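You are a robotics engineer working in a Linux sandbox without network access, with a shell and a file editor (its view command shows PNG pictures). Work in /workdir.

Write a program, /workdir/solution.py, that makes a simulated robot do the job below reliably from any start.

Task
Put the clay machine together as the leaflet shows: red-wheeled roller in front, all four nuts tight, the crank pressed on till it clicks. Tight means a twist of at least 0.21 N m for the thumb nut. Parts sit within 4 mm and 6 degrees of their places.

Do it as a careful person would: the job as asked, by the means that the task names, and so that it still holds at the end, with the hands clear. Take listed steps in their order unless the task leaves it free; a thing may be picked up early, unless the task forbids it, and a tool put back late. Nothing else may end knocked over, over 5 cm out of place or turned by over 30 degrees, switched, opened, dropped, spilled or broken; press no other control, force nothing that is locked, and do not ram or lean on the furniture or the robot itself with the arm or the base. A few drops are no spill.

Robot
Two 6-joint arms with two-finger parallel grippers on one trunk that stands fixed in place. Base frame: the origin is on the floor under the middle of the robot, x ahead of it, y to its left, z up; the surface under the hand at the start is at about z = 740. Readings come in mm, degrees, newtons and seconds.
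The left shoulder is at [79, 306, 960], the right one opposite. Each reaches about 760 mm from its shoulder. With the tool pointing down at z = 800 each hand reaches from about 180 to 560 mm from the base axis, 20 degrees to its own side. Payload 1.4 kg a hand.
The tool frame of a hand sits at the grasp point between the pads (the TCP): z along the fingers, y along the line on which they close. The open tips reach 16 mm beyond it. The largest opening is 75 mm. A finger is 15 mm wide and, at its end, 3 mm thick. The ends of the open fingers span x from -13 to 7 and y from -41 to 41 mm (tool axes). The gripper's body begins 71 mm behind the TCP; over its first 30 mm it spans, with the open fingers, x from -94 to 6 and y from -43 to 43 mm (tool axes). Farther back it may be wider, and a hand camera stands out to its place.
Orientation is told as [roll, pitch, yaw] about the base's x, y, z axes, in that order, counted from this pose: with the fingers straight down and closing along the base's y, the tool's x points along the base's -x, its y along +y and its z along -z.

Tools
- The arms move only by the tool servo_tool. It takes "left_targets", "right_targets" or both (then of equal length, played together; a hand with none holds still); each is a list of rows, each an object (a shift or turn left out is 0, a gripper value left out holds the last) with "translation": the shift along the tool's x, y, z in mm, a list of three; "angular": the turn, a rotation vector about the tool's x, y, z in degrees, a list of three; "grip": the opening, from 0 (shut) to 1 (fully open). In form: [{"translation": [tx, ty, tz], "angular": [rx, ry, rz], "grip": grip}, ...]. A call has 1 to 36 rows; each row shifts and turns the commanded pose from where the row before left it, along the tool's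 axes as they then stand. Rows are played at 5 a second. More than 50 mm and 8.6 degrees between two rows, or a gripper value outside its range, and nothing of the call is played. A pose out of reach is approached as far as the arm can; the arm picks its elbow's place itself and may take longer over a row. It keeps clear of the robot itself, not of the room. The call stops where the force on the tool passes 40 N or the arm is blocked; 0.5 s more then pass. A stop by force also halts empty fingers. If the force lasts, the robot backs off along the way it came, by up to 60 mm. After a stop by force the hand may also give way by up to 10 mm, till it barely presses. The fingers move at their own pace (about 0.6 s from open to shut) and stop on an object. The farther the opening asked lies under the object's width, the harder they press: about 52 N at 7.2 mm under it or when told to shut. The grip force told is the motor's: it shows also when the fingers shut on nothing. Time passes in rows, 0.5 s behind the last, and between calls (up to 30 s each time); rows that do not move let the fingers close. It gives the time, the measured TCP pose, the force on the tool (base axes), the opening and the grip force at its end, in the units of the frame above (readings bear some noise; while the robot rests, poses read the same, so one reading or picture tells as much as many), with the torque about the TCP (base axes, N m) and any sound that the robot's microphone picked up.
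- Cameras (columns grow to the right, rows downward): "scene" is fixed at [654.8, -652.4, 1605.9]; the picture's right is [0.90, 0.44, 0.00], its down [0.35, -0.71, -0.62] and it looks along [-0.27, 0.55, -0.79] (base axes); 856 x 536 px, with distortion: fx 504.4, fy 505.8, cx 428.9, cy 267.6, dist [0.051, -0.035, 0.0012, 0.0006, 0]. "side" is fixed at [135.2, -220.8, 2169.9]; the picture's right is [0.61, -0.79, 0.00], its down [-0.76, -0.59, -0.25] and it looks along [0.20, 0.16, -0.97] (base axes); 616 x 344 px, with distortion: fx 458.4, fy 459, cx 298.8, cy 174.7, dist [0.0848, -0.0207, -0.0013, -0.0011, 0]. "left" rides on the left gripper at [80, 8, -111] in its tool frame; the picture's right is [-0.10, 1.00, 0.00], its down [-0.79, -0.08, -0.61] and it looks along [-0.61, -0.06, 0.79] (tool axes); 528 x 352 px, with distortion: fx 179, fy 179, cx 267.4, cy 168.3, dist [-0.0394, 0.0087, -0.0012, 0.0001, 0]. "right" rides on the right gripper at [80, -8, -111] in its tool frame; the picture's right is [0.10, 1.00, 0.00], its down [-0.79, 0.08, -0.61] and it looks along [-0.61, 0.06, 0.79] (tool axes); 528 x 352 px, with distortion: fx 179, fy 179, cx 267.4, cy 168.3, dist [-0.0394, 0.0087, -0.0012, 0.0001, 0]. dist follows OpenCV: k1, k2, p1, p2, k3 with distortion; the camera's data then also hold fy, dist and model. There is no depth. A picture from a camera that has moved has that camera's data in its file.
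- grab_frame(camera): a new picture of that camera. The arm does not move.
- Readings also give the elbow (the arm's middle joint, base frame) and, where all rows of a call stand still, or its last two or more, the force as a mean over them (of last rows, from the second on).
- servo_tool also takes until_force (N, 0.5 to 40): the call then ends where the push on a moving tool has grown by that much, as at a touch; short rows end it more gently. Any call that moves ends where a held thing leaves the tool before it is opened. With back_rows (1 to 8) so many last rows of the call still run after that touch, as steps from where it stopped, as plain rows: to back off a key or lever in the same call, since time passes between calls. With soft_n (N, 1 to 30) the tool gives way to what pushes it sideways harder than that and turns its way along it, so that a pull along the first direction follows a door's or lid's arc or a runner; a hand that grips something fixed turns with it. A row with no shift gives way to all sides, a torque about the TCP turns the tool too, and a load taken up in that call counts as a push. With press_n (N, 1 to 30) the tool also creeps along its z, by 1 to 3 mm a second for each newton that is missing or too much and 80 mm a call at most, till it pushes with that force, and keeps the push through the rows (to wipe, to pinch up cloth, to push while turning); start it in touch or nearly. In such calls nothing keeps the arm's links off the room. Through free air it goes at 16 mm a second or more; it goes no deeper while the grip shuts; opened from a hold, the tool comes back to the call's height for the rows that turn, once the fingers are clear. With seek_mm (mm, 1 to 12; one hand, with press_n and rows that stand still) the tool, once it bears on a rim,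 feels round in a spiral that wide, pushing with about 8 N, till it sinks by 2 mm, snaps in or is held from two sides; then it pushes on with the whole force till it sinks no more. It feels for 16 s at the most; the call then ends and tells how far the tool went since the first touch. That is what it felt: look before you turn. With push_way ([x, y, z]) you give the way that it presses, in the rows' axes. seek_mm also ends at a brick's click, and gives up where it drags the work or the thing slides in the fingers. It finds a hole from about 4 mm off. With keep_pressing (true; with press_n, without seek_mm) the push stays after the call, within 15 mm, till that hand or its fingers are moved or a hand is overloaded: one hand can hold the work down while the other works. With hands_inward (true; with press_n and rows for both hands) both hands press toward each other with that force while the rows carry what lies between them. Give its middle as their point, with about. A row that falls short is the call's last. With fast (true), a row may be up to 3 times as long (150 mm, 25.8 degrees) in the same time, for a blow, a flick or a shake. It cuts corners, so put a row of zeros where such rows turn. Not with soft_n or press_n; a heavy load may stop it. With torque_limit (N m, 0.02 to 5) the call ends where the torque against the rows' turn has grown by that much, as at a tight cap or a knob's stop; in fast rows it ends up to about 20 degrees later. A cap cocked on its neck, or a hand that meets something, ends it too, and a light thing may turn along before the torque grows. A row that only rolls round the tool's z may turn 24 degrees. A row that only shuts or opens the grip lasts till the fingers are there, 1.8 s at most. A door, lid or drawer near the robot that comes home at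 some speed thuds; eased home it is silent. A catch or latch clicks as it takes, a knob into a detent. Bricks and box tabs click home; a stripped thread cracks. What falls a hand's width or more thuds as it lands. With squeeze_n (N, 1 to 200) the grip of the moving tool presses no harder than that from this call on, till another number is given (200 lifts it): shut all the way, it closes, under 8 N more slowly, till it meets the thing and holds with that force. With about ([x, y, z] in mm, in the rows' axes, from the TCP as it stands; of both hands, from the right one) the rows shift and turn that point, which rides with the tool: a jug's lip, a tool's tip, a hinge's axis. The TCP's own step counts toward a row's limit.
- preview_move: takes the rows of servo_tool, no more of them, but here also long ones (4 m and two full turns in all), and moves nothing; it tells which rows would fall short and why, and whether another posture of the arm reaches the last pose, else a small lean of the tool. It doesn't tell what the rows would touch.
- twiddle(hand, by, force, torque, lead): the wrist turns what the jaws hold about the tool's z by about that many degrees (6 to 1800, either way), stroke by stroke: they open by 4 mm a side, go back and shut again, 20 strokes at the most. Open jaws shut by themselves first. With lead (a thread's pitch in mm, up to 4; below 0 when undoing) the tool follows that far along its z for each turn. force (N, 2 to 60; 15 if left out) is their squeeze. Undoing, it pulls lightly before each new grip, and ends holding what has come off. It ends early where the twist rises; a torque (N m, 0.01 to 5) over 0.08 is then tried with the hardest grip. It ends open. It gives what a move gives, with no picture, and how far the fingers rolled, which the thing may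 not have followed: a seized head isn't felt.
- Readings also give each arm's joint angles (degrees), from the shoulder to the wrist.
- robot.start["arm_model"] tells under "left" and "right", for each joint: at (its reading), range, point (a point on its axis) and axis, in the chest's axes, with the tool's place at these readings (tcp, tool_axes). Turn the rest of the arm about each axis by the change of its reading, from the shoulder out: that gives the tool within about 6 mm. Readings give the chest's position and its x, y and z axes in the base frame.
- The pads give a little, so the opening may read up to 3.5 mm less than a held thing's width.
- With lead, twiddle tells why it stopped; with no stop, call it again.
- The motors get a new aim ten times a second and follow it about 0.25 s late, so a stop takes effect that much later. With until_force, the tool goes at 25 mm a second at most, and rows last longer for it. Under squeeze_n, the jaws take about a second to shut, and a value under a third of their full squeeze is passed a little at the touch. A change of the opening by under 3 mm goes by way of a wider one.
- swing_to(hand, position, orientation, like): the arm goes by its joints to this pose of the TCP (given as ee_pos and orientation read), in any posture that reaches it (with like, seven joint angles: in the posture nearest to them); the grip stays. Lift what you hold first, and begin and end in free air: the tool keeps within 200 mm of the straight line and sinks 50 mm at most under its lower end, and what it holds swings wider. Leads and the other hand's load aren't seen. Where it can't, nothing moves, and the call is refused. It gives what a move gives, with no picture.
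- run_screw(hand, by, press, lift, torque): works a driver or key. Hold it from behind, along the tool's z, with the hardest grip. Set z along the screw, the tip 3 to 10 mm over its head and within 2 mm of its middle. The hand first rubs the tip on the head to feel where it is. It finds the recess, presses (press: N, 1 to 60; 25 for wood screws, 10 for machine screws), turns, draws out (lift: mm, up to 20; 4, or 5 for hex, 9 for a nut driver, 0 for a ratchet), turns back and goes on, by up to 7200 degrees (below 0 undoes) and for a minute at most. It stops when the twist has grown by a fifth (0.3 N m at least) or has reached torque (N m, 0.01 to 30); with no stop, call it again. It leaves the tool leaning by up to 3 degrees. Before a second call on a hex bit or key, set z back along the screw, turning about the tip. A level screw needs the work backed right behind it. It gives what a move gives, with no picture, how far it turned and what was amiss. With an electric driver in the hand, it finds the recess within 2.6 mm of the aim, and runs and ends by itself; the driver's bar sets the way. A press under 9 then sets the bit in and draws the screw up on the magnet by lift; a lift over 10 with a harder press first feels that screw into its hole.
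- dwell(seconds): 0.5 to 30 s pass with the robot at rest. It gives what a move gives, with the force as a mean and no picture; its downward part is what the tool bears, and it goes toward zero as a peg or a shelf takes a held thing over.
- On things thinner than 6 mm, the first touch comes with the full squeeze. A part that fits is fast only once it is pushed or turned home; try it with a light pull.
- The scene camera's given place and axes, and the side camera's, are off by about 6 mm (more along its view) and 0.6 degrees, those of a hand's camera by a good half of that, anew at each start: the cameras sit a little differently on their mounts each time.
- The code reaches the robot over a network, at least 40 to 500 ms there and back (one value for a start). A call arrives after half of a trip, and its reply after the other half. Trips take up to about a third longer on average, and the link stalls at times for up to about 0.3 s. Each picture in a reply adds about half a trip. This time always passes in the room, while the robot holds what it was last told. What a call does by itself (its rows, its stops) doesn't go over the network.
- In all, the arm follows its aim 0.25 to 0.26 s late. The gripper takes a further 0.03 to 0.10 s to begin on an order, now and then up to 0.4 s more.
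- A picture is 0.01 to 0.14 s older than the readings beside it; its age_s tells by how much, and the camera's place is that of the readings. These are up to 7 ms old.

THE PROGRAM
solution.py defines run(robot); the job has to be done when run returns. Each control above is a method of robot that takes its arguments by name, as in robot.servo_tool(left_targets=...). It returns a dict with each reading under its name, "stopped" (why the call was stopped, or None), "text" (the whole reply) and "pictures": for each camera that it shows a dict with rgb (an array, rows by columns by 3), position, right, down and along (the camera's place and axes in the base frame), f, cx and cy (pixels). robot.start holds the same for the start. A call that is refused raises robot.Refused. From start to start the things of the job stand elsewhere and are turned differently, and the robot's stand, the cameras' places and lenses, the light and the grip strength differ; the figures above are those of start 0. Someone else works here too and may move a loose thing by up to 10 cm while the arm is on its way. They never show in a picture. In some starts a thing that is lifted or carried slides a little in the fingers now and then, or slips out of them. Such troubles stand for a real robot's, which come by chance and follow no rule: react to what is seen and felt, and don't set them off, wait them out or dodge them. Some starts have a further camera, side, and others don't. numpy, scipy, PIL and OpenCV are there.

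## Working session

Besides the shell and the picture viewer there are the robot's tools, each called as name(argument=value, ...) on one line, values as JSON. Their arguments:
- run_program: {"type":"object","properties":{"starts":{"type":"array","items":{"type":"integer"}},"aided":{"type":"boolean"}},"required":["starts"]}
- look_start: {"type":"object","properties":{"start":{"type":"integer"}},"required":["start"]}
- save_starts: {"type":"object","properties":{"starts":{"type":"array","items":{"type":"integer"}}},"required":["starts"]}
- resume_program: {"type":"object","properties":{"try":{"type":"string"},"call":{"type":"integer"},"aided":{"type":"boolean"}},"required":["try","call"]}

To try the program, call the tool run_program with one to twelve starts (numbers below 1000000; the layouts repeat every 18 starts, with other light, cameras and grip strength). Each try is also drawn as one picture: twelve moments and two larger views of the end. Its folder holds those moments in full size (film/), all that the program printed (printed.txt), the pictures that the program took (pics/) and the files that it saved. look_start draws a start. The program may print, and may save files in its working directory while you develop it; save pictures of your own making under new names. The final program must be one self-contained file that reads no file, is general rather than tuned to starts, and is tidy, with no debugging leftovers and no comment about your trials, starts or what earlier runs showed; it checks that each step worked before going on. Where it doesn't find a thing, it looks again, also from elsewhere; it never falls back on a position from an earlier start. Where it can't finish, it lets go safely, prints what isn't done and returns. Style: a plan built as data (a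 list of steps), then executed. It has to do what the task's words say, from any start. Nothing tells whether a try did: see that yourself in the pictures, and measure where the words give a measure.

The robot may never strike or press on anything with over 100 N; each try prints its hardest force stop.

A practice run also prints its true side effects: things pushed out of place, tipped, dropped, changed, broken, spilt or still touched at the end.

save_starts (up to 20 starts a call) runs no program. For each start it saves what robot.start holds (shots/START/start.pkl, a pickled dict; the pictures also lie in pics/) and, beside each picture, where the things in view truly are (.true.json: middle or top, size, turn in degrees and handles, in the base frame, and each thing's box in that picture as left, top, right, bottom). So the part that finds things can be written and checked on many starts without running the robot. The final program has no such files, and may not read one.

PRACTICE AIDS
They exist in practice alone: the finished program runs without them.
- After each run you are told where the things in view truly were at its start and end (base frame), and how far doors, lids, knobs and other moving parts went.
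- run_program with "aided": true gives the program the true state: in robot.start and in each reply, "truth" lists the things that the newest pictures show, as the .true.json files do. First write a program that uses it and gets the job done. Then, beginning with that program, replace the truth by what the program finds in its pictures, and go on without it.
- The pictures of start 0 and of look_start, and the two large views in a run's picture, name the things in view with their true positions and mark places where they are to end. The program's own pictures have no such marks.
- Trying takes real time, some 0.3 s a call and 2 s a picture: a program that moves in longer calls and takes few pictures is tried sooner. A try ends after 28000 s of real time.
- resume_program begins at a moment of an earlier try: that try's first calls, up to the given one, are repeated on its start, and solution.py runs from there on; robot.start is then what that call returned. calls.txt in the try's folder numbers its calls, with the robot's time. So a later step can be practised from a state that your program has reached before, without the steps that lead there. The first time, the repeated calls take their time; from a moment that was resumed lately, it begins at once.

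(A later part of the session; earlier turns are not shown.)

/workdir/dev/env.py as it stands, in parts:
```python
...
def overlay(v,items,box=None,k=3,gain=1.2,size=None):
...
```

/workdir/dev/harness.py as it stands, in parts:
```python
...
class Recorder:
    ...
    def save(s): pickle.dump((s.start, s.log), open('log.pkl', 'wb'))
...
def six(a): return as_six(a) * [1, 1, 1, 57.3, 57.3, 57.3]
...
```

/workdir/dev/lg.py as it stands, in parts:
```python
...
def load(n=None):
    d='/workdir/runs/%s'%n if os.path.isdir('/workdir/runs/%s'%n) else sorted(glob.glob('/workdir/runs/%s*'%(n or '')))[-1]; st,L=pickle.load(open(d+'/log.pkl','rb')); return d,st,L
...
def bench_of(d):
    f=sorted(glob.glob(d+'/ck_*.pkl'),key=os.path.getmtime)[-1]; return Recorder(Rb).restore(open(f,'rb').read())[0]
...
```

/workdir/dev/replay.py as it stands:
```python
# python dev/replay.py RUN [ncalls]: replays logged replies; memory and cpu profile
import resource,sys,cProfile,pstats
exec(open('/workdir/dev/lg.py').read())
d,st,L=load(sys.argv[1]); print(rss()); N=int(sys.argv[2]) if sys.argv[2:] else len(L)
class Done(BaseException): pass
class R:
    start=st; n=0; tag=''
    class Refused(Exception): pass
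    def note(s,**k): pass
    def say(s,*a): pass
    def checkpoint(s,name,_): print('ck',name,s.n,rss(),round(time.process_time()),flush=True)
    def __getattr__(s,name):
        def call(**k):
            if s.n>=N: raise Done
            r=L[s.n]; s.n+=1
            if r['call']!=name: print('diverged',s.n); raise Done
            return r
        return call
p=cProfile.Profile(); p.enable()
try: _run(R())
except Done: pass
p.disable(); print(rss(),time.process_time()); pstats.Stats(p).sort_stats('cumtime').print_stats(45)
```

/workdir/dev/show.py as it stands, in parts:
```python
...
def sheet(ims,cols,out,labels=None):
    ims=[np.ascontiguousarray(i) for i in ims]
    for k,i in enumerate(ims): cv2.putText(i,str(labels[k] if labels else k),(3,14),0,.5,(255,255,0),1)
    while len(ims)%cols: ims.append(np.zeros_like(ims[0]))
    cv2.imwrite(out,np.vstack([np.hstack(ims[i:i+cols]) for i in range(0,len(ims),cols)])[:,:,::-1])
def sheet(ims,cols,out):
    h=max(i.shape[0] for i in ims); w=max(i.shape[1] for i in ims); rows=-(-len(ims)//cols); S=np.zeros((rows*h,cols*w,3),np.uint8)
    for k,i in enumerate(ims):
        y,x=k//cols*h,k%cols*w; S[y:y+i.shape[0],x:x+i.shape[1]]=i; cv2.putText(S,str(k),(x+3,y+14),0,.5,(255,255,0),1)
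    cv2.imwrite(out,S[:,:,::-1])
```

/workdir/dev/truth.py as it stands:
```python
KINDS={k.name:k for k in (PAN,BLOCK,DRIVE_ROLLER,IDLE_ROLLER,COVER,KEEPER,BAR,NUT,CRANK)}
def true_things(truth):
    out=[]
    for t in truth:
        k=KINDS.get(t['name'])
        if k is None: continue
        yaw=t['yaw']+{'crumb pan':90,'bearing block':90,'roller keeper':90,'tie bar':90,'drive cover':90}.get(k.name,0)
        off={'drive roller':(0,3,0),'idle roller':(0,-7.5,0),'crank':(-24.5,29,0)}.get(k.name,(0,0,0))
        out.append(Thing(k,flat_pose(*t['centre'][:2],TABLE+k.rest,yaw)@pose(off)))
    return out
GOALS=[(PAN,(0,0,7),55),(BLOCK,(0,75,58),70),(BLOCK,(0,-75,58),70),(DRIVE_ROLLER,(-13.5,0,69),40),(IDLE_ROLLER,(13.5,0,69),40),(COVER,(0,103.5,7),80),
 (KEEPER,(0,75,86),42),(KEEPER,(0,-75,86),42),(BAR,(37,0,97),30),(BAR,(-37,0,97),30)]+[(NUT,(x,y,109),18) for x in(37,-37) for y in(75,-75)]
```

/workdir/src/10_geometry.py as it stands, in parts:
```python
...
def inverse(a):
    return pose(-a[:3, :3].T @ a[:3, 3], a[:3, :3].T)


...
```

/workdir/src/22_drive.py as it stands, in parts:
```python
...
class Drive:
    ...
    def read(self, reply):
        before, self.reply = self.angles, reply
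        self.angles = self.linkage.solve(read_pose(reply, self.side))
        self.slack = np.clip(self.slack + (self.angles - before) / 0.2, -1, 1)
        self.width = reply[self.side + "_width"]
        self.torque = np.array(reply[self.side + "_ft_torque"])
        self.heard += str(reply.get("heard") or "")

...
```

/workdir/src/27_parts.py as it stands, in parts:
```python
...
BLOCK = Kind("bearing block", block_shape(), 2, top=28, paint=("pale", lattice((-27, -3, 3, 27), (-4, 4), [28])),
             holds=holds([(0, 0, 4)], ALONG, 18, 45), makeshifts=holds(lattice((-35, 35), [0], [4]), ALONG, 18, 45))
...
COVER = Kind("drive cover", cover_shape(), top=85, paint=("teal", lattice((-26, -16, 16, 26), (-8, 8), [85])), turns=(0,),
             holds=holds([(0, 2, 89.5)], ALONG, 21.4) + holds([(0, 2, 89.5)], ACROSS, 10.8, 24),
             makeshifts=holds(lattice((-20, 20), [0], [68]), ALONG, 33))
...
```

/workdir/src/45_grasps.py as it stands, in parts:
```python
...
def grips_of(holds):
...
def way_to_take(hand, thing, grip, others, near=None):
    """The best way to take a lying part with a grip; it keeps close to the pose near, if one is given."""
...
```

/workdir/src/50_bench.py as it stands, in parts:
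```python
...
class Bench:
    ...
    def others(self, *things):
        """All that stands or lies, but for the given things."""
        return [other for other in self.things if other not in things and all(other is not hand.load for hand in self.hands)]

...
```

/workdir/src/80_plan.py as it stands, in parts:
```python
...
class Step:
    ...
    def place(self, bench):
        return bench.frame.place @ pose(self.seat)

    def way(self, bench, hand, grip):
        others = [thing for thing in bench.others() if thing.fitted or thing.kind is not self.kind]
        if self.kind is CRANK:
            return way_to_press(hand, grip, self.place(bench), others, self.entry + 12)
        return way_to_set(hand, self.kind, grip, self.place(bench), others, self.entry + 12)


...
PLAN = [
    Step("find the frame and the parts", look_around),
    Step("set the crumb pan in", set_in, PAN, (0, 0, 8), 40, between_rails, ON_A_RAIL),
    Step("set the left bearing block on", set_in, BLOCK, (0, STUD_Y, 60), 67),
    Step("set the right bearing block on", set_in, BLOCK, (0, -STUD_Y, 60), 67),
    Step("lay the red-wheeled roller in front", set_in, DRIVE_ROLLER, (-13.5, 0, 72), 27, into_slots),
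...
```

View /workdir/v/a.png

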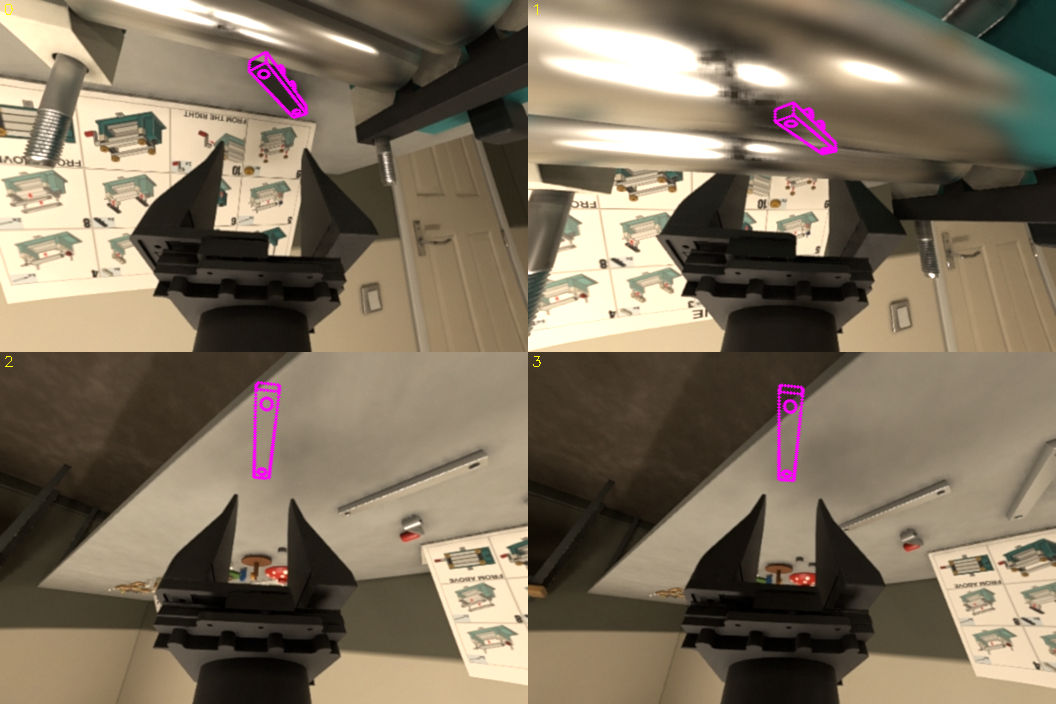

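```bash
cd /workdir; cat > /tmp/a.py <<'E'
exec(open('/workdir/dev/lg.py').read())
d,st,L=load('029_start116'); b=bench_of(d)
for t in b.things: print(t.kind.name,six(t.place).round(0),t.fitted)
step=PLAN[2]
for t in b.things:
    if t.kind is BLOCK:
        for h in b.hands:
            print(t.place[:2,3],h.side,'take',min(way_to_take(h,t,g,b.others(t)).cost for g in grips_of(BLOCK.holds+BLOCK.makeshifts)))
for h in b.hands: print(h.side,'set',[(g.azimuth,g.pitch,round(step.way(b,h,g).cost,1)) for g in grips_of(BLOCK.holds)])
E
python /tmp/a.py; python dev/tr.py 029_start116 1 25 keeper block | grep -v '^[0-9]*  [lr] ' | cut -c1-200
```

```text
frame [ 571. -118.  740.    0.    0.   -1.] True
leaflet [ 846. -240.  740.    0.    0.    9.] True
robot's shoulders [ 10.  -2. 957.   0.   0.   0.] True
thumb nut [621.  89. 740.   0.   0.  -1.] False
roller keeper [631. 194. 752.   0.   0.  89.] False
tie bar [ 535. -423.  740.    0.    0.  176.] False
thumb nut [556. 122. 740.   0.   0.  -1.] False
drive roller [ 336. -155.  760.    0.    0.    0.] False
bearing block [446.  24. 740.   0.   0.  50.] False
thumb nut [356.   3. 740.   0.   0.  -1.] False
tie bar [ 450. -454.  740.    0.    0.  149.] False
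crank [ 589. -278.  750.    0.    0.   31.] False
idle roller [ 396. -150.  760.    0.    0.    0.] False
roller keeper [492. -89. 752.   0.   0. 116.] False
crumb pan [ 571. -118.  748.    0.    0.  179.] True
thumb nut [464. 226. 740.   0.   0.  -1.] False
bearing block [400. 174. 740.   0.   0. 166.] False
drive cover [550. -18. 740.   0.   0.   0.] False
roller rest [ 366. -152.  740.    0.    0.    0.] True
[445.63  24.33] left take 0.0
[445.63  24.33] right take 0.0
[400.13 174.46] left take 0.0
[400.13 174.46] right take 1.015875877726074
left set [(0, np.float64(-15.0), inf), (0, np.float64(-7.5), inf), (0, np.float64(0.0), inf), (0, np.float64(7.5), inf), (0, np.float64(15.0), inf), (0, np.float64(22.5), inf), (0, np.float64(30.0), inf), (0, np.float64(37.5), inf), (0, np.float64(45.0), inf), (0, np.float64(52.5), inf), (0, np.float64(60.0), inf), (180, np.float64(-15.0), inf), (180, np.float64(-7.5), inf), (180, np.float64(0.0), inf), (180, np.float64(7.5), inf), (180, np.float64(15.0), inf), (180, np.float64(22.5), inf), (180, np.float64(30.0), inf), (180, np.float64(37.5), inf), (180, np.float64(45.0), inf), (180, np.float64(52.5), inf), (180, np.float64(60.0), inf)]
right set [(0, np.float64(-15.0), inf), (0, np.float64(-7.5), inf), (0, np.float64(0.0), inf), (0, np.float64(7.5), inf), (0, np.float64(15.0), inf), (0, np.float64(22.5), inf), (0, np.float64(30.0), inf), (0, np.float64(37.5), inf), (0, np.float64(45.0), inf), (0, np.float64(52.5), inf), (0, np.float64(60.0), inf), (180, np.float64(-15.0), inf), (180, np.float64(-7.5), inf), (180, np.float64(0.0), inf), (180, np.float64(7.5), inf), (180, np.float64(15.0), inf), (180, np.float64(22.5), inf), (180, np.float64(30.0), inf), (180, np.float64(37.5), inf), (180, np.float64(45.0), inf), (180, np.float64(52.5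), inf), (180, np.float64(60.0), inf)]
3  pic scene  
4  pic side  
6  pic left frame 0.63 354 mv [-16.4  -2.1  -4.8   0.   -4.8   3.7]  
8  pic left frame 0.59 1010 mv [ 6.8 -4.3  5.2 -0.6 -1.3 -0.1]  
10  pic left frame 0.71 770 mv [ 0.6  0.8 -2.1 -0.4 -0.1 -0.4]  
12  pic left frame 0.65 1067 mv [-3.3 -0.4 -0.6 -0.3 -0.4 -0.2]  
14  pic left frame 0.68 585 mv [-1.6 -1.3 -0.   0.2 -0.2  0. ]  
17  pic right frame 0.63 971 mv [ -3.7 -14.8   3.6   0.8   1.9   1.5]  
19  pic right frame 0.67 706 mv [ 0.6 -1.6 -0.2 -0.1  0.2 -0.3]  
21  pic right frame 0.67 1021 mv [ 0.6 -1.1  0.8  0.2  0.1 -0.4]  
23  pic right frame 0.70 364 mv [-3.   3.7 -1.1 -0.3 -0.2  0. ]  
25  pic right frame 0.62 690 mv [-0.9  0.5 -1.2 -0.1 -0.3  0.1] stock [('thumb nu', [621.0, 89.0], -1, np.float64(1.06)), ('roller k', [631.0, 194.0], 89, np.float64(1.06)), ('tie bar', [535.0, -423.0
```

```bash
cd /workdir; python - <<'E'
from PIL import Image
im=Image.open('runs/029_start116/film.png'); im.crop((0,600,1280,1000)).save('v/a.png')
E
```

```text
(no output)
```

View /workdir/v/a.png

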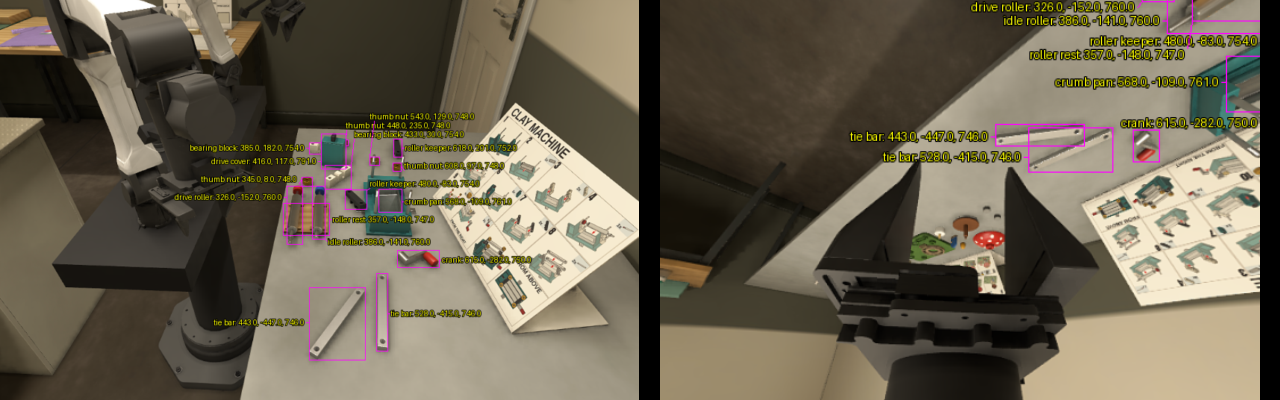

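```bash
cd /workdir; (python dev/d3.py '029_start1[01]*' > /tmp/d1.txt 2>&1 &  python dev/d3.py '029_start12*' > /tmp/d2.txt 2>&1; wait); cat /tmp/d1.txt /tmp/d2.txt | sed 's/np.float64//g; s/array//g' | cut -c1-330
```

```text
runs/029_start108 t 63.4 per view [14, 13, 15, 11, 5, 3, 3, 3, 11, 7, 7, 5, 2, 11]
  , pan 0.94/3, block 0.71/3, keeper 0.87/3, bar 1.07/4, block 0.81/3, keeper 0.99/3, bar 1.01/3, roller 0.78/4, roller 0.58/4, cover 0.73/8, crank 0.85/3, nut 1.04/3, nut 0.95/2, nut 0.95/3, nut 1.08/3
   WRONG [] rivals [('crumb pan', 0.18, 66), ('drive cover', 0.1, 141), ('tie bar', 0.1, 68), ('drive cover', 0.05, 116)]
runs/029_start109 t 63.0 per view [14, 14, 14, 15, 2, 4, 2, 4, 8, 10, 8, 3, 2, 12]
  , pan 0.76/3, block 0.71/4, keeper 0.92/2, bar 1.21/2, block 0.76/4, keeper 1.14/3, bar 1.22/2, roller 0.75/2, roller 0.84/1, cover 0.90/3, crank 1.02/2, nut 1.06/2, nut 1.14/2, nut 1.09/3, nut 1.19/3
   WRONG [] rivals [('crumb pan', 0.3, 72), ('tie bar', 0.14, 73), ('tie bar', 0.1, 185), ('drive cover', 0.09, 112)]
runs/029_start112 t 70.6 per view [11, 12, 15, 14, 6, 8, 3, 5, 10, 7, 7, 5, 4, 8]
  , pan 0.62/8, block 0.72/3, keeper 1.01/3, bar 1.04/6, block 0.80/2, keeper 0.92/2, bar 1.02/4, roller 0.80/4, roller 0.77/3, cover 0.82/3, crank 0.67/1, nut 0.83/6, nut 0.89/3, nut 1.02/2, nut 1.03/3
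   WRONG [] rivals [('roller keeper', 0.31, 163), ('roller keeper', 0.22, 184), ('tie bar', 0.15, 180), ('tie bar', 0.13, 113)]
runs/029_start113 t 64.5 per view [13, 15, 13, 15, 3, 5, 2, 2, 10, 4, 7, 4, 2, 9]
  , pan 0.71/9, block 0.88/17, keeper 0.94/11, bar 1.24/7, block 0.67/6, keeper 0.88/15, bar 1.15/4, roller 0.81/5, roller 0.77/8, cover 0.69/10, crank 0.88/5, nut 0.94/11, nut 1.05/10, nut 1.17/12, nut 1.11/11
   WRONG [] rivals [('tie bar', 0.32, 130), ('roller keeper', 0.23, 98), ('tie bar', 0.23, 185), ('roller keeper', 0.18, 63)]
runs/029_start114 t 42.9 per view [11, 11, 11, 11, 5, 4, 3, 6, 7, 6, 5, 5, 4, 10]
  , pan 0.40/9, block 0.74/2, keeper 0.85/3, bar 0.87/5, block 0.81/3, keeper 0.92/8, bar 1.08/12, roller 0.90/10, roller 0.88/9, cover 0.75/2, crank 0.75/13, nut 1.12/2, nut 1.00/5, nut 0.82/3, nut 0.88/2
   WRONG [] rivals [('roller keeper', 0.25, 130), ('tie bar', 0.17, 65), ('tie bar', 0.14, 213), ('crumb pan', 0.13, 86)]
runs/029_start116 t 42.7 per view [8, 12, 8, 13, 1, 3, 2, 2, 9, 8, 8, 2, 1, 9]
  , pan 0.61/7, block 0.38/6, keeper 0.69/5, bar 0.95/8, block 0.89/5, keeper 1.12/4, bar 1.01/8, roller 0.86/6, roller 0.83/6, cover 0.41/4, crank 0.79/6, nut 0.56/7, nut 0.89/5, nut 1.05/4, nut 1.14/5
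   WRONG [] rivals [('drive cover', 0.14, 91), ('roller keeper', 0.13, 226), ('drive cover', 0.13, 99), ('drive cover', 0.13, 97)]
runs/029_start117 t 41.4 per view [12, 10, 14, 11, 3, 5, 2, 4, 7, 9, 7, 4, 1, 9]
  , pan 0.63/1, block 0.74/4, keeper 1.16/3, bar 1.08/4, block 0.51/5, keeper 1.00/4, bar 1.11/5, roller 0.42/3, roller 0.57/3, cover 0.91/6, crank 0.51/7, nut 0.90/3, nut 0.96/3, nut 0.90/4, nut 0.98/4
   WRONG [] rivals [('drive cover', 0.32, 63), ('tie bar', 0.26, 185), ('drive cover', 0.2, 83), ('roller keeper', 0.2, 101)]
runs/029_start119 t 39.6 per view [13, 8, 11, 8, 6, 7, 6, 4, 8, 4, 7, 2, 4, 6]
  , pan 0.69/4, block 0.63/3, keeper 0.97/4, bar 0.52/2, block 0.76/4, keeper 0.52/9, bar 0.64/3, roller 0.68/3, roller 0.69/3, cover 0.37/4, crank 0.87/4, nut 0.88/9, nut 0.95/8, nut 1.02/3, nut 1.05/5
   WRONG [] rivals [('crumb pan', 0.22, 101), ('drive cover', 0.21, 118), ('crumb pan', 0.19, 94), ('drive cover', 0.18, 117)]
runs/029_start120 t 61.7 per view [10, 12, 10, 15, 3, 5, 2, 4, 9, 7, 6, 3, 2, 11]
  , pan 0.46/2, block 0.98/4, keeper 0.64/5, bar 1.13/2, block 0.87/5, keeper 0.79/6, bar 1.07/3, roller 0.73/3, roller 0.76/3, cover 0.92/5, crank 0.85/4, nut 0.77/4, nut 1.07/4, nut 1.11/6, nut 1.10/5
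   WRONG [] rivals [('tie bar', 0.13, 291), ('tie bar', 0.13, 145), ('tie bar', 0.12, 204), ('tie bar', 0.12, 151)]
runs/029_start121 t 62.0 per view [11, 13, 10, 12, 6, 5, 4, 6, 7, 5, 6, 4, 5, 10]
  , pan 0.73/9, block 0.97/5, keeper 1.11/3, bar 1.17/8, block 0.91/3, keeper 0.90/2, bar 1.09/4, roller 0.92/6, roller 0.88/4, cover 0.89/5, crank 0.77/4, nut 0.98/5, nut 1.13/2, nut 1.10/3, nut 1.16/3
   WRONG [] rivals [('crumb pan', 0.21, 61), ('crumb pan', 0.19, 129), ('tie bar', 0.19, 76), ('roller keeper', 0.18, 82)]
runs/029_start122 t 70.2 per view [11, 12, 11, 14, 7, 3, 3, 5, 8, 6, 6, 6, 4, 9]
  , pan 0.80/4, block 0.85/2, keeper 0.99/4, bar 1.27/3, block 0.92/8, keeper 1.01/5, bar 1.12/6, roller 0.86/3, roller 0.83/3, cover 0.58/5, crank 0.94/2, nut 1.01/6, nut 1.07/2, nut 1.08/5, nut 1.10/4
   WRONG [] rivals [('tie bar', 0.4, 78), ('tie bar', 0.35, 104), ('tie bar', 0.33, 75), ('tie bar', 0.28, 86)]
runs/029_start125 t 65.2 per view [10, 1, 7, 0, 3, 4, 3, 4, 9, 7, 8, 4, 1, 12]
  , pan MISSED, block 0.74/6, keeper 0.92/6, bar 1.04/6, block 0.79/5, keeper 0.87/7, bar MISSED, roller 0.81/4, roller MISSED, cover MISSED, crank MISSED, nut 0.83/15, nut 0.99/5, nut 0.97/7, nut 1.05/7
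   WRONG [('tie bar', ([ 534.85, -270.12,  174.55]), 1.22), ('drive cover', ([405.57, 317.03, -47.24]), 0.82), ('idle roller', ([ 410.49, -117.18,  -10.57]), 0.77), ('crumb pan', ([ 370.46, -445.31,  152.3 ]), 0.76), ('crank', ([ 611.12, -287.33,   15.36]), 0.74)] rivals [('roller keeper', 0.29, 139), ('tie bar', 0.23, 119), ('t
```

```bash
cd /workdir; cat > /tmp/m.py <<'E'
src=open('/workdir/dev/replay.py').read().replace("p=cProfile.Profile(); p.enable()","""
_p=parts_in; VV=[]
def parts_in(view,kinds,*a):
    r=list(_p(view,[COVER],*a)); VV.append((view,r)); print(view.size,[(round(float(m),2),six(t.place)[[0,1,5]].round()) for m,t in r]); return r
_a=agree_on
def agree_on(*a): raise Done
""").replace("p.disable(); print(rss(),time.process_time()); pstats.Stats(p).sort_stats('cumtime').print_stats(45)","")
import sys; sys.argv=['','029_start116','25']; exec(src)
print([(n,six(p)[[0,1,5]].round(),round(m,2)) for n,p,m in L[24]['stock'] if 'cover' in n or 'block' in n])
ims=[]
for v,r in VV:
    if r: ims.append(overlay(v,[(COVER.shape,inverse(v.camera)@t.place) for m,t in r[:1]],k=2,size=(160,140)))
sheet(ims,4,'v/a.png')
E
python /tmp/m.py | sed 's/np.float64//g; s/array//g'
```

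```text
(105, 104)
ck 0 0 (108, 133) 1
[856 536] []
[616 344] [(0.13, ([550.,  -9., 178.]))]
[856 536] [(0.04, ([ 524., -145.,  -91.]))]
[616 344] [(0.14, ([550., -18.,   0.]))]
[528 352] []
[528 352] []
[528 352] []
[528 352] []
[('bearing block', ([446.,  24.,  50.]), (0.82)), ('bearing block', ([400., 174., 166.]), (0.38)), ('drive cover', ([550., -18.,   0.]), (0.14))]
```

View /workdir/v/a.png

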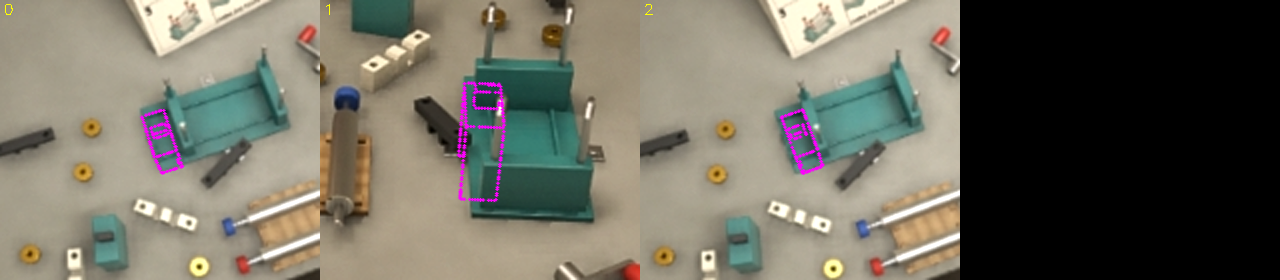

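```bash
cd /workdir; for s in 112 120 122; do echo == $s; grep -B2 -A2 SETBACK runs/029_start$s/said.txt | cut -c1-140; done; grep -h -E 'tight |press ' runs/029_start*/said.txt | cut -c1-100 | awk '{printf "%s | ", $0} END {print ""}' | sed 's/  */ /g'
```

```text
== 112
[552] checkpoint 17 call 552
[552] start the front right nut left cost 0.8 az 0 pitch 22.5 [0. 0. 3.] None
[600] SETBACK start the front right nut the thumb nut does not go in
[608] start the front right nut left cost 1.5 az 0 pitch 37.5 [0. 0. 3.] None
[632] checkpoint 18 call 632
== 120
[62] set the right bearing block on left cost 4.3 az 180 pitch 30.0 [0. 0. 4.] [ 399.28  163.64  740.     -0.     -0.   -120.01]
[78] set the right bearing block on right cost 0.5 az 0 pitch 30.0 [0. 0. 4.] None
[82] SETBACK set the right bearing block on the bearing block is not where it was
[82] set the right bearing block on right cost 1.1 az 180 pitch 30.0 [0. 0. 4.] None
[100] checkpoint 4 call 100
--
[240] start the rear left nut left cost 0.7 az 0 pitch 37.5 [0. 0. 3.] None
[257] checkpoint 12 call 257
[272] SETBACK tighten the rear left nut the nut does not come tight
[379]    tight 0.0 0.63
[379] checkpoint 13 call 379
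== 122
[501] start the rear right nut right cost 0.8 az 0 pitch 22.5 [0. 0. 3.] None
[520] checkpoint 16 call 520
[553] SETBACK tighten the rear right nut the nut does not come tight
[562] SETBACK tighten the rear right nut the nut does not come tight
[622]    tight 0.0 0.5
[622] checkpoint 17 call 622
[376] tight 0.0 0.77 | [485] tight 0.0 0.49 | [604] tight 0.0 0.4 | [714] tight 0.0 0.6 | [714] press the crank on right cost 2.0 az 0 pitch 22.5 [ 25. -23. -6.] None | [726] press 1 [-0.31 2.7 -0.77 0.16 -0.04 0.25] 4.9 None | [727] press 5 [-0.38 5.9 -0.36 0.43 -0.03 0.36] 4.9 snap None | [412] tight 0.2223999408980717 0.49 | [511] tight 0.015434657403261554 0.67 | [628] tight 0.0 0.765 | [727] tight 0.0 0.6 | [727] press the crank on right cost 3.4 az 0 pitch 37.5 [ 25. -23. -6.] None | [743] press 1 [ 0.03 3.51 -0.02 -0.07 0.02 -0.06] 4.8 None | [744] press 5 [-0.99 5.72 -0.18 0.02 0.06 0.25] 4.8 snap None | [329] tight 0.0 0.42 | [423] tight 0.0 0.86 | [552] tight 0.0 0.68 | [718] tight 0.0 0.45 | [718] press the crank on right cost 4.2 az 0 pitch 45.0 [ 25. -23. -6.] None | [730] press 1 [-0.93 2.65 -0.87 0.18 0.28 0.5 ] 4.9 None | [731] press 5 [-1.8 5.96 -0.71 0.11 0.29 0.68] 4.9 snap None | [338] tight 0.0 0.39 | [416] tight 0.0 0.85 | [531] tight 0.0 0.425 | [610] tight 0.0 0.6699999999999999 | [610] press the crank on left cost 2.2 az 0 pitch 22.5 [ 25. -23. -6.] None | [626] press 1 [ 2.71 3.38 -0.84 -0.3 -0.12 0.07] 4.8 None | [627] press 5 [ 2.63 6.27 -0.89 0.06 -0.04 0.22] 4.8 snap None | [379] tight 0.0 0.63 | [479] tight 0.05942260722417814 0.58 | [609] tight 0.0 0.62 | [713] tight 0.0 0.48 | [713] press the crank on right cost 2.5 az 0 pitch 30.0 [ 25. -23. -6.] None | [725] press 1 [ 1.31 2.15 -1.01 0.01 -0.19 0.27] 4.9 None | [726] press 5 [ 0.86 5.52 -0.76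 0.26 -0.1 0.53] 4.9 snap None | [371] tight 0.0 0.665 | [467] tight 0.0 0.54 | [566] tight 0.0 0.74 | [653] tight 0.0 0.5700000000000001 | [653] press the crank on right cost 2.0 az 0 pitch 22.5 [ 25. -23. -6.] None | [676] press 1 [ 1.4 4.48 -1.09 -0.05 0.28 0.56] 4.8 None | [677] press 5 [ 2.57 6.9 0.21 0.29 -0.04 0.41] 4.8 snap None | [407] tight 0.0 0.65 | [501] tight 0.0 0.43500000000000005 | [622] tight 0.0 0.5 | [706] tight 0.0 0.55 | [706] press the crank on right cost 2.0 az 0 pitch 22.5 [ 25. -23. -6.] None | [721] press 1 [ 1.11 2.28 -1.38 -0.42 0.52 0.29] 4.8 None | [722] press 5 [2.22 5.39 1.25 0.12 0.19 0.62] 4.8 snap None | 
```

```bash
cd /workdir; cat > /tmp/f.py <<'E'
import sys,re
for l in sys.stdin:
    l=re.sub(r"\('thumb nut', ","(",l).replace("'","").replace("np.float64",""); print(l.rstrip()[:int(sys.argv[1])])
E
python dev/tr.py 029_start112 556 604 nut | python /tmp/f.py 190;  python dev/tr.py 029_start120 258 276 nut | python /tmp/f.py 190; python dev/tr.py 029_start122 540 566 nut | python /tmp/f.py 190
```

```text
556 take thu l 9 [269 265 788] w52.2   [([271, 268, 748], -89, 0), ([547, -35, 860], 99, 0), ([473, 115, 860], -107, 0), ([547, 115, 860], -117, 0)]
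557 take thu pic left frame 0.00 0 mv [0. 0. 0. 0. 0. 0.] part 0.68 74 [284. 260. 740.] y1 t0 paint 1.00
558 take thu l 9 [268 268 760] w52.2  {miss: [-2.0, -0.2, -2.9]}
559 take thu l 2 [268 267 760] w27.3   [([269, 268, 748], -89, 1)]
560 take thu l 13 [273 266 807] w27.2   [([274, 266, 795], -89, 0)]
561 set thum l 33 [455  -7 949] w27.2   [([459, -10, 938], 151, 6)]
562 set thum l 10 [476 -32 912] w27.2   [([478, -36, 900], 136, 3)]
563 set thum pic left frame 0.63 647 mv [-0.  -0.1  0.1  0.  -0.  -0. ] load 0.65 55 [-0.8  0.  -1.1 -0.1  0.   0. ] slid False
564 set thum l 16 [475 -31 888] w27.2  {touch: ([0.0, 0.0], [3.2, 1.4, 2.0], 0.3)} [([477, -35, 876], 137, 3)]
565 set thum l 14 [474 -32 888] w27.2  {touch: ([0.0, 0.0], [2.4, -0.3, 1.7], 0.2)} [([476, -36, 876], 136, 2)]
566 set thum l 14 [472 -31 887] w27.2  {touch: ([0.0, 0.0], [0.3, 1.1, 1.2], 0.1)} [([474, -35, 875], 136, 2)]
567 set thum l 14 [474 -32 888] w27.2  {touch: ([0.0, -0.4], [2.6, 0.2, 1.9], 0.1)} [([476, -37, 876], 136, 2)]
568 set thum l 6 [476 -32 901] w27.2   [([478, -38, 889], 136, 2)]
569 set thum pic left frame 0.61 654 mv [ 0.  -0.1  0.  -0.  -0.   0. ] load 0.65 55 [-0.8  0.  -1.1 -0.   0.   0. ] slid False
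570 set thum l 14 [472 -33 888] w27.2  {touch: ([0.0, -0.4], [0.2, -0.8, 2.1], 0.0)} [([474, -37, 876], 136, 2)]
571 set thum l 14 [471 -32 888] w27.2  {touch: ([-1.2, 0.8], [-0.7, -0.4, 2.0], 0.0)} [([473, -37, 876], 136, 2)]
572 set thum l 14 [470 -30 888] w27.3  {touch: ([-1.2, 1.2], [-1.5, 1.2, 1.9], 0.1)} [([471, -36, 876], 136, 2)]
573 set thum l 14 [473 -33 888] w27.3  {touch: ([1.2, -2.0], [1.5, -1.4, 1.9], 0.1)} [([475, -38, 876], 136, 2)]
574 set thum l 6 [476 -35 903] w27.3   [([478, -41, 892], 136, 2)]
575 set thum pic left frame 0.60 644 mv [ 0.  -0.1  0.   0.  -0.   0. ] load 0.65 55 [-0.8  0.  -1.1 -0.   0.   0. ] slid False
576 set thum l 15 [469 -29 888] w27.3  {touch: ([-1.2, 2.0], [-3.2, 2.7, 1.9], -0.1)} [([470, -34, 876], 136, 2)]
577 set thum l 13 [471 -31 888] w27.3  {touch: ([-0.4, 1.6], [-1.2, 0.9, 2.0], -0.1)} [([472, -36, 876], 136, 2)]
578 set thum l 14 [475 -34 888] w27.3  {touch: ([0.8, -2.4], [3.1, -2.7, 2.1], 0.0)} [([476, -40, 876], 136, 2)]
579 set thum l 14 [472 -34 888] w27.3  {touch: ([0.4, -2.0], [0.8, -1.6, 2.0], -0.0)} [([474, -38, 876], 136, 2)]
580 set thum l 6 [475 -35 902] w27.3   [([477, -40, 890], 136, 2)]
581 set thum pic left frame 0.61 645 mv [ 0.  -0.1  0.   0.  -0.   0. ] load 0.66 55 [-0.8  0.  -1.2 -0.   0.   0. ] slid False
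582 set thum l 14 [470 -30 888] w27.3  {touch: ([-0.4, 2.4], [-2.0, 1.4, 1.9], -0.0)} [([471, -35, 876], 136, 2)]
583 set thum l 13 [471 -31 888] w27.3  {touch: ([0.4, 1.6], [-0.8, 0.3, 1.8], -0.2)} [([473, -37, 876], 137, 2)]
584 set thum l 13 [470 -31 888] w27.3  {touch: ([-0.4, 2.8], [-1.7, 0.3, 2.0], -0.2)} [([471, -37, 876], 135, 2)]
585 set thum l 13 [473 -26 887] w27.3  {touch: ([-0.4, 2.8], [0.9, 5.3, 1.5], 0.2)} [([476, -29, 876], 137, 2)]
586 set thum l 6 [476 -25 902] w27.3   [([477, -30, 890], 137, 2)]
587 set thum pic left frame 0.59 723 mv [ 0.  0.  0. -0. -0. -0.] load 0.65 55 [-0.8  0.1 -1.1  0.   0.   0. ] slid False
588 set thum l 14 [474 -28 888] w27.3  {touch: ([-0.4, 2.8], [2.1, 3.7, 2.1], 0.1)} [([476, -33, 876], 137, 2)]
589 set thum l 14 [472 -30 887] w27.3  {touch: ([-0.4, 2.8], [0.8, 2.2, 1.7], -0.1)} [([474, -34, 876], 136, 2)]
590 set thum l 14 [470 -32 888] w27.3  {touch: ([-0.4, -2.4], [-2.2, 0.1, 2.0], -0.0)} [([472, -36, 876], 136, 1)]
591 set thum l 14 [472 -34 888] w27.3  {touch: ([0.0, -2.8], [0.8, -2.5, 2.0], 0.1)} [([474, -39, 876], 137, 2)]
592 set thum l 6 [477 -35 905] w27.3   [([479, -40, 893], 137, 3)]
593 set thum pic left frame 0.59 652 mv [ 0. -0.  0.  0. -0. -0.] load 0.67 55 [-0.8  0.  -1.2 -0.   0.1  0. ] slid False
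594 set thum l 15 [469 -30 888] w27.2  {touch: ([-1.2, 3.2], [-3.3, 1.8, 2.0], -0.1)} [([470, -35, 876], 136, 2)]
595 set thum l 13 [471 -30 888] w27.2  {touch: ([-1.2, 3.2], [-1.3, 1.0, 1.8], -0.2)} [([472, -36, 876], 136, 2)]
596 set thum l 14 [469 -28 888] w27.2  {touch: ([-1.2, 3.2], [-2.8, 2.8, 1.6], -0.1)} [([471, -34, 876], 137, 1)]
597 set thum l 13 [469 -30 888] w27.2  {touch: ([-0.8, 3.2], [-2.8, 1.5, 1.8], -0.2)} [([471, -35, 876], 136, 2)]
598 set thum l 6 [469 -29 894] w27.2   [([470, -35, 882], 136, 2)]
599 set thum pic left frame 0.61 695 mv [ 0. -0.  0. -0. -0.  0.] load 0.69 55 [-0.9  0.  -1.2 -0.   0.1  0. ] slid False
600 set thum l 6 [474 -32 904] w27.2   [([475, -38, 892], 136, 2)]
601 set thum l 2 [474 -32 904] w27.2
602 lay l 33 [274 271 944] w27.2   [([273, 270, 932], -89, 1)]
603 lay l 10 [268 268 798] w27.2   [([268, 268, 786], -89, 4)]
604 lay pic left frame 0.00 0 mv [0. 0. 0. 0. 0. 0.] load 0.57 55 [-0.8  0.1 -1.2 -0.   0.1  0. ] slid False
258 tighten l 14 [587  57 915] w45.9   [([325, 323, 748], -95, 0), ([462, 136, 748], -71, 0), ([708, 198, 748], -34, 0), ([597, 65, 867], 23, 0)]
259 tighten pic left frame 0.51 446 mv [ 0.2  0.1  0.1 -0.   0.  -0. ]
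260 tighten l 9 [589  59 889] w45.9
261 tighten l 9 [587  60 872] w45.9  {miss: [-3.2, -0.1, -7.7]}
262 tighten l 9 [590  61 873] w45.9  {miss: [-0.8, 0.9, -7.2]}
263 tighten l 9 [591  59 885] w45.9  {miss: [0.3, -0.7, 4.9]}
264 tighten l 2 [591  60 885] w26.7
265 tighten l 18 [597  70 885] w26.7  {stroke: (103.9, 7.5, -0.1, None)} [([597, 65, 867], -81, 0)]
266 tighten l 2 [597  70 886] w45.6   [([597, 65, 867], -82, 0)]
267 tighten l 23 [592  59 889] w45.6  {miss: [1.9, -1.2, 9.2]}
268 tighten l 9 [589  62 871] w45.6  {miss: [-1.5, 2.2, -8.3]}
269 tighten l 9 [592  59 885] w45.6  {miss: [1.8, -0.5, 5.3]}
270 tighten l 9 [590  60 870] w45.6  {miss: [-0.8, 0.6, -9.6]}
271 tighten l 2 [590  60 870] w45.6
272 tighten l 16 [584  63 932] w45.6
273 tighten l 15 [588  59 909] w45.6
274 tighten pic left frame 0.51 393 mv [ 0.1 -0.  -0.2  0.  -0.  -0. ]
275 tighten l 8 [590  59 895] w45.6
276 tighten l 9 [589  59 870] w45.6  {miss: [-1.4, 0.5, -6.5]}
540 tighten r 27 [ 546 -136  883] w45.9  {miss: [-0.7, -0.7, 1.3]} [([473, 15, 860], -115, 0), ([547, -135, 865], -161, 0), ([547, 15, 860], -155, 0), ([598, 44, 748], -68, 0)]
541 tighten r 2 [ 547 -135  883] w25.2   [([547, -135, 865], -162, 0)]
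542 tighten r 22 [ 545 -125  881] w25.3  {stroke: (134.4, 5.6, -0.1, None)} [([547, -135, 865], 64, 0)]
543 tighten r 2 [ 541 -126  873] w46.2   [([547, -135, 865], 63, 0)]
544 tighten r 27 [ 547 -134  885] w46.2  {miss: [0.1, 1.1, 3.6]}
545 tighten r 2 [ 547 -134  885] w25.0
546 tighten r 22 [ 546 -125  884] w24.9  {stroke: (134.2, 5.2, -0.0, None)} [([547, -135, 865], -71, 0)]
547 tighten r 2 [ 540 -127  877] w45.9   [([547, -135, 865], -73, 0)]
548 tighten r 27 [ 543 -137  869] w45.9  {miss: [-3.9, -2.6, -11.6]}
549 tighten r 9 [ 551 -134  888] w45.9  {miss: [3.7, 0.1, 6.8]}
550 tighten r 9 [ 545 -135  871] w45.9  {miss: [-1.5, -0.8, -9.5]}
551 tighten r 9 [ 544 -136  875] w45.9  {miss: [-3.3, -1.4, -5.7]}
552 tighten r 2 [ 544 -135  875] w45.9
553 tighten r 16 [ 538 -136  943] w45.9
554 tighten r 11 [ 543 -141  918] w45.9
555 tighten pic right frame 0.55 787 mv [ 0.1 -0.1  0.1 -0.  -0.   0. ]
556 tighten r 9 [ 542 -140  888] w45.9
557 tighten r 9 [ 541 -140  872] w45.9  {miss: [-6.0, -1.4, -6.9]}
558 tighten r 9 [ 542 -139  873] w45.9  {miss: [-5.2, -0.8, -6.5]}
559 tighten r 9 [ 548 -138  885] w45.9  {miss: [0.7, 0.4, 5.5]}
560 tighten r 9 [ 544 -139  872] w45.9  {miss: [-2.7, -0.8, -6.9]}
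561 tighten r 2 [ 544 -139  873] w45.9
562 tighten r 16 [ 538 -139  942] w45.9
563 tighten r 11 [ 540 -135  916] w45.9
564 tighten pic right frame 0.57 747 mv [ 0.  -0.1  0.1 -0.  -0.   0. ]
565 tighten r 8 [ 539 -136  888] w45.9
566 tighten r 9 [ 540 -136  875] w45.9  {miss: [-6.2, -2.3, -5.2]}
```

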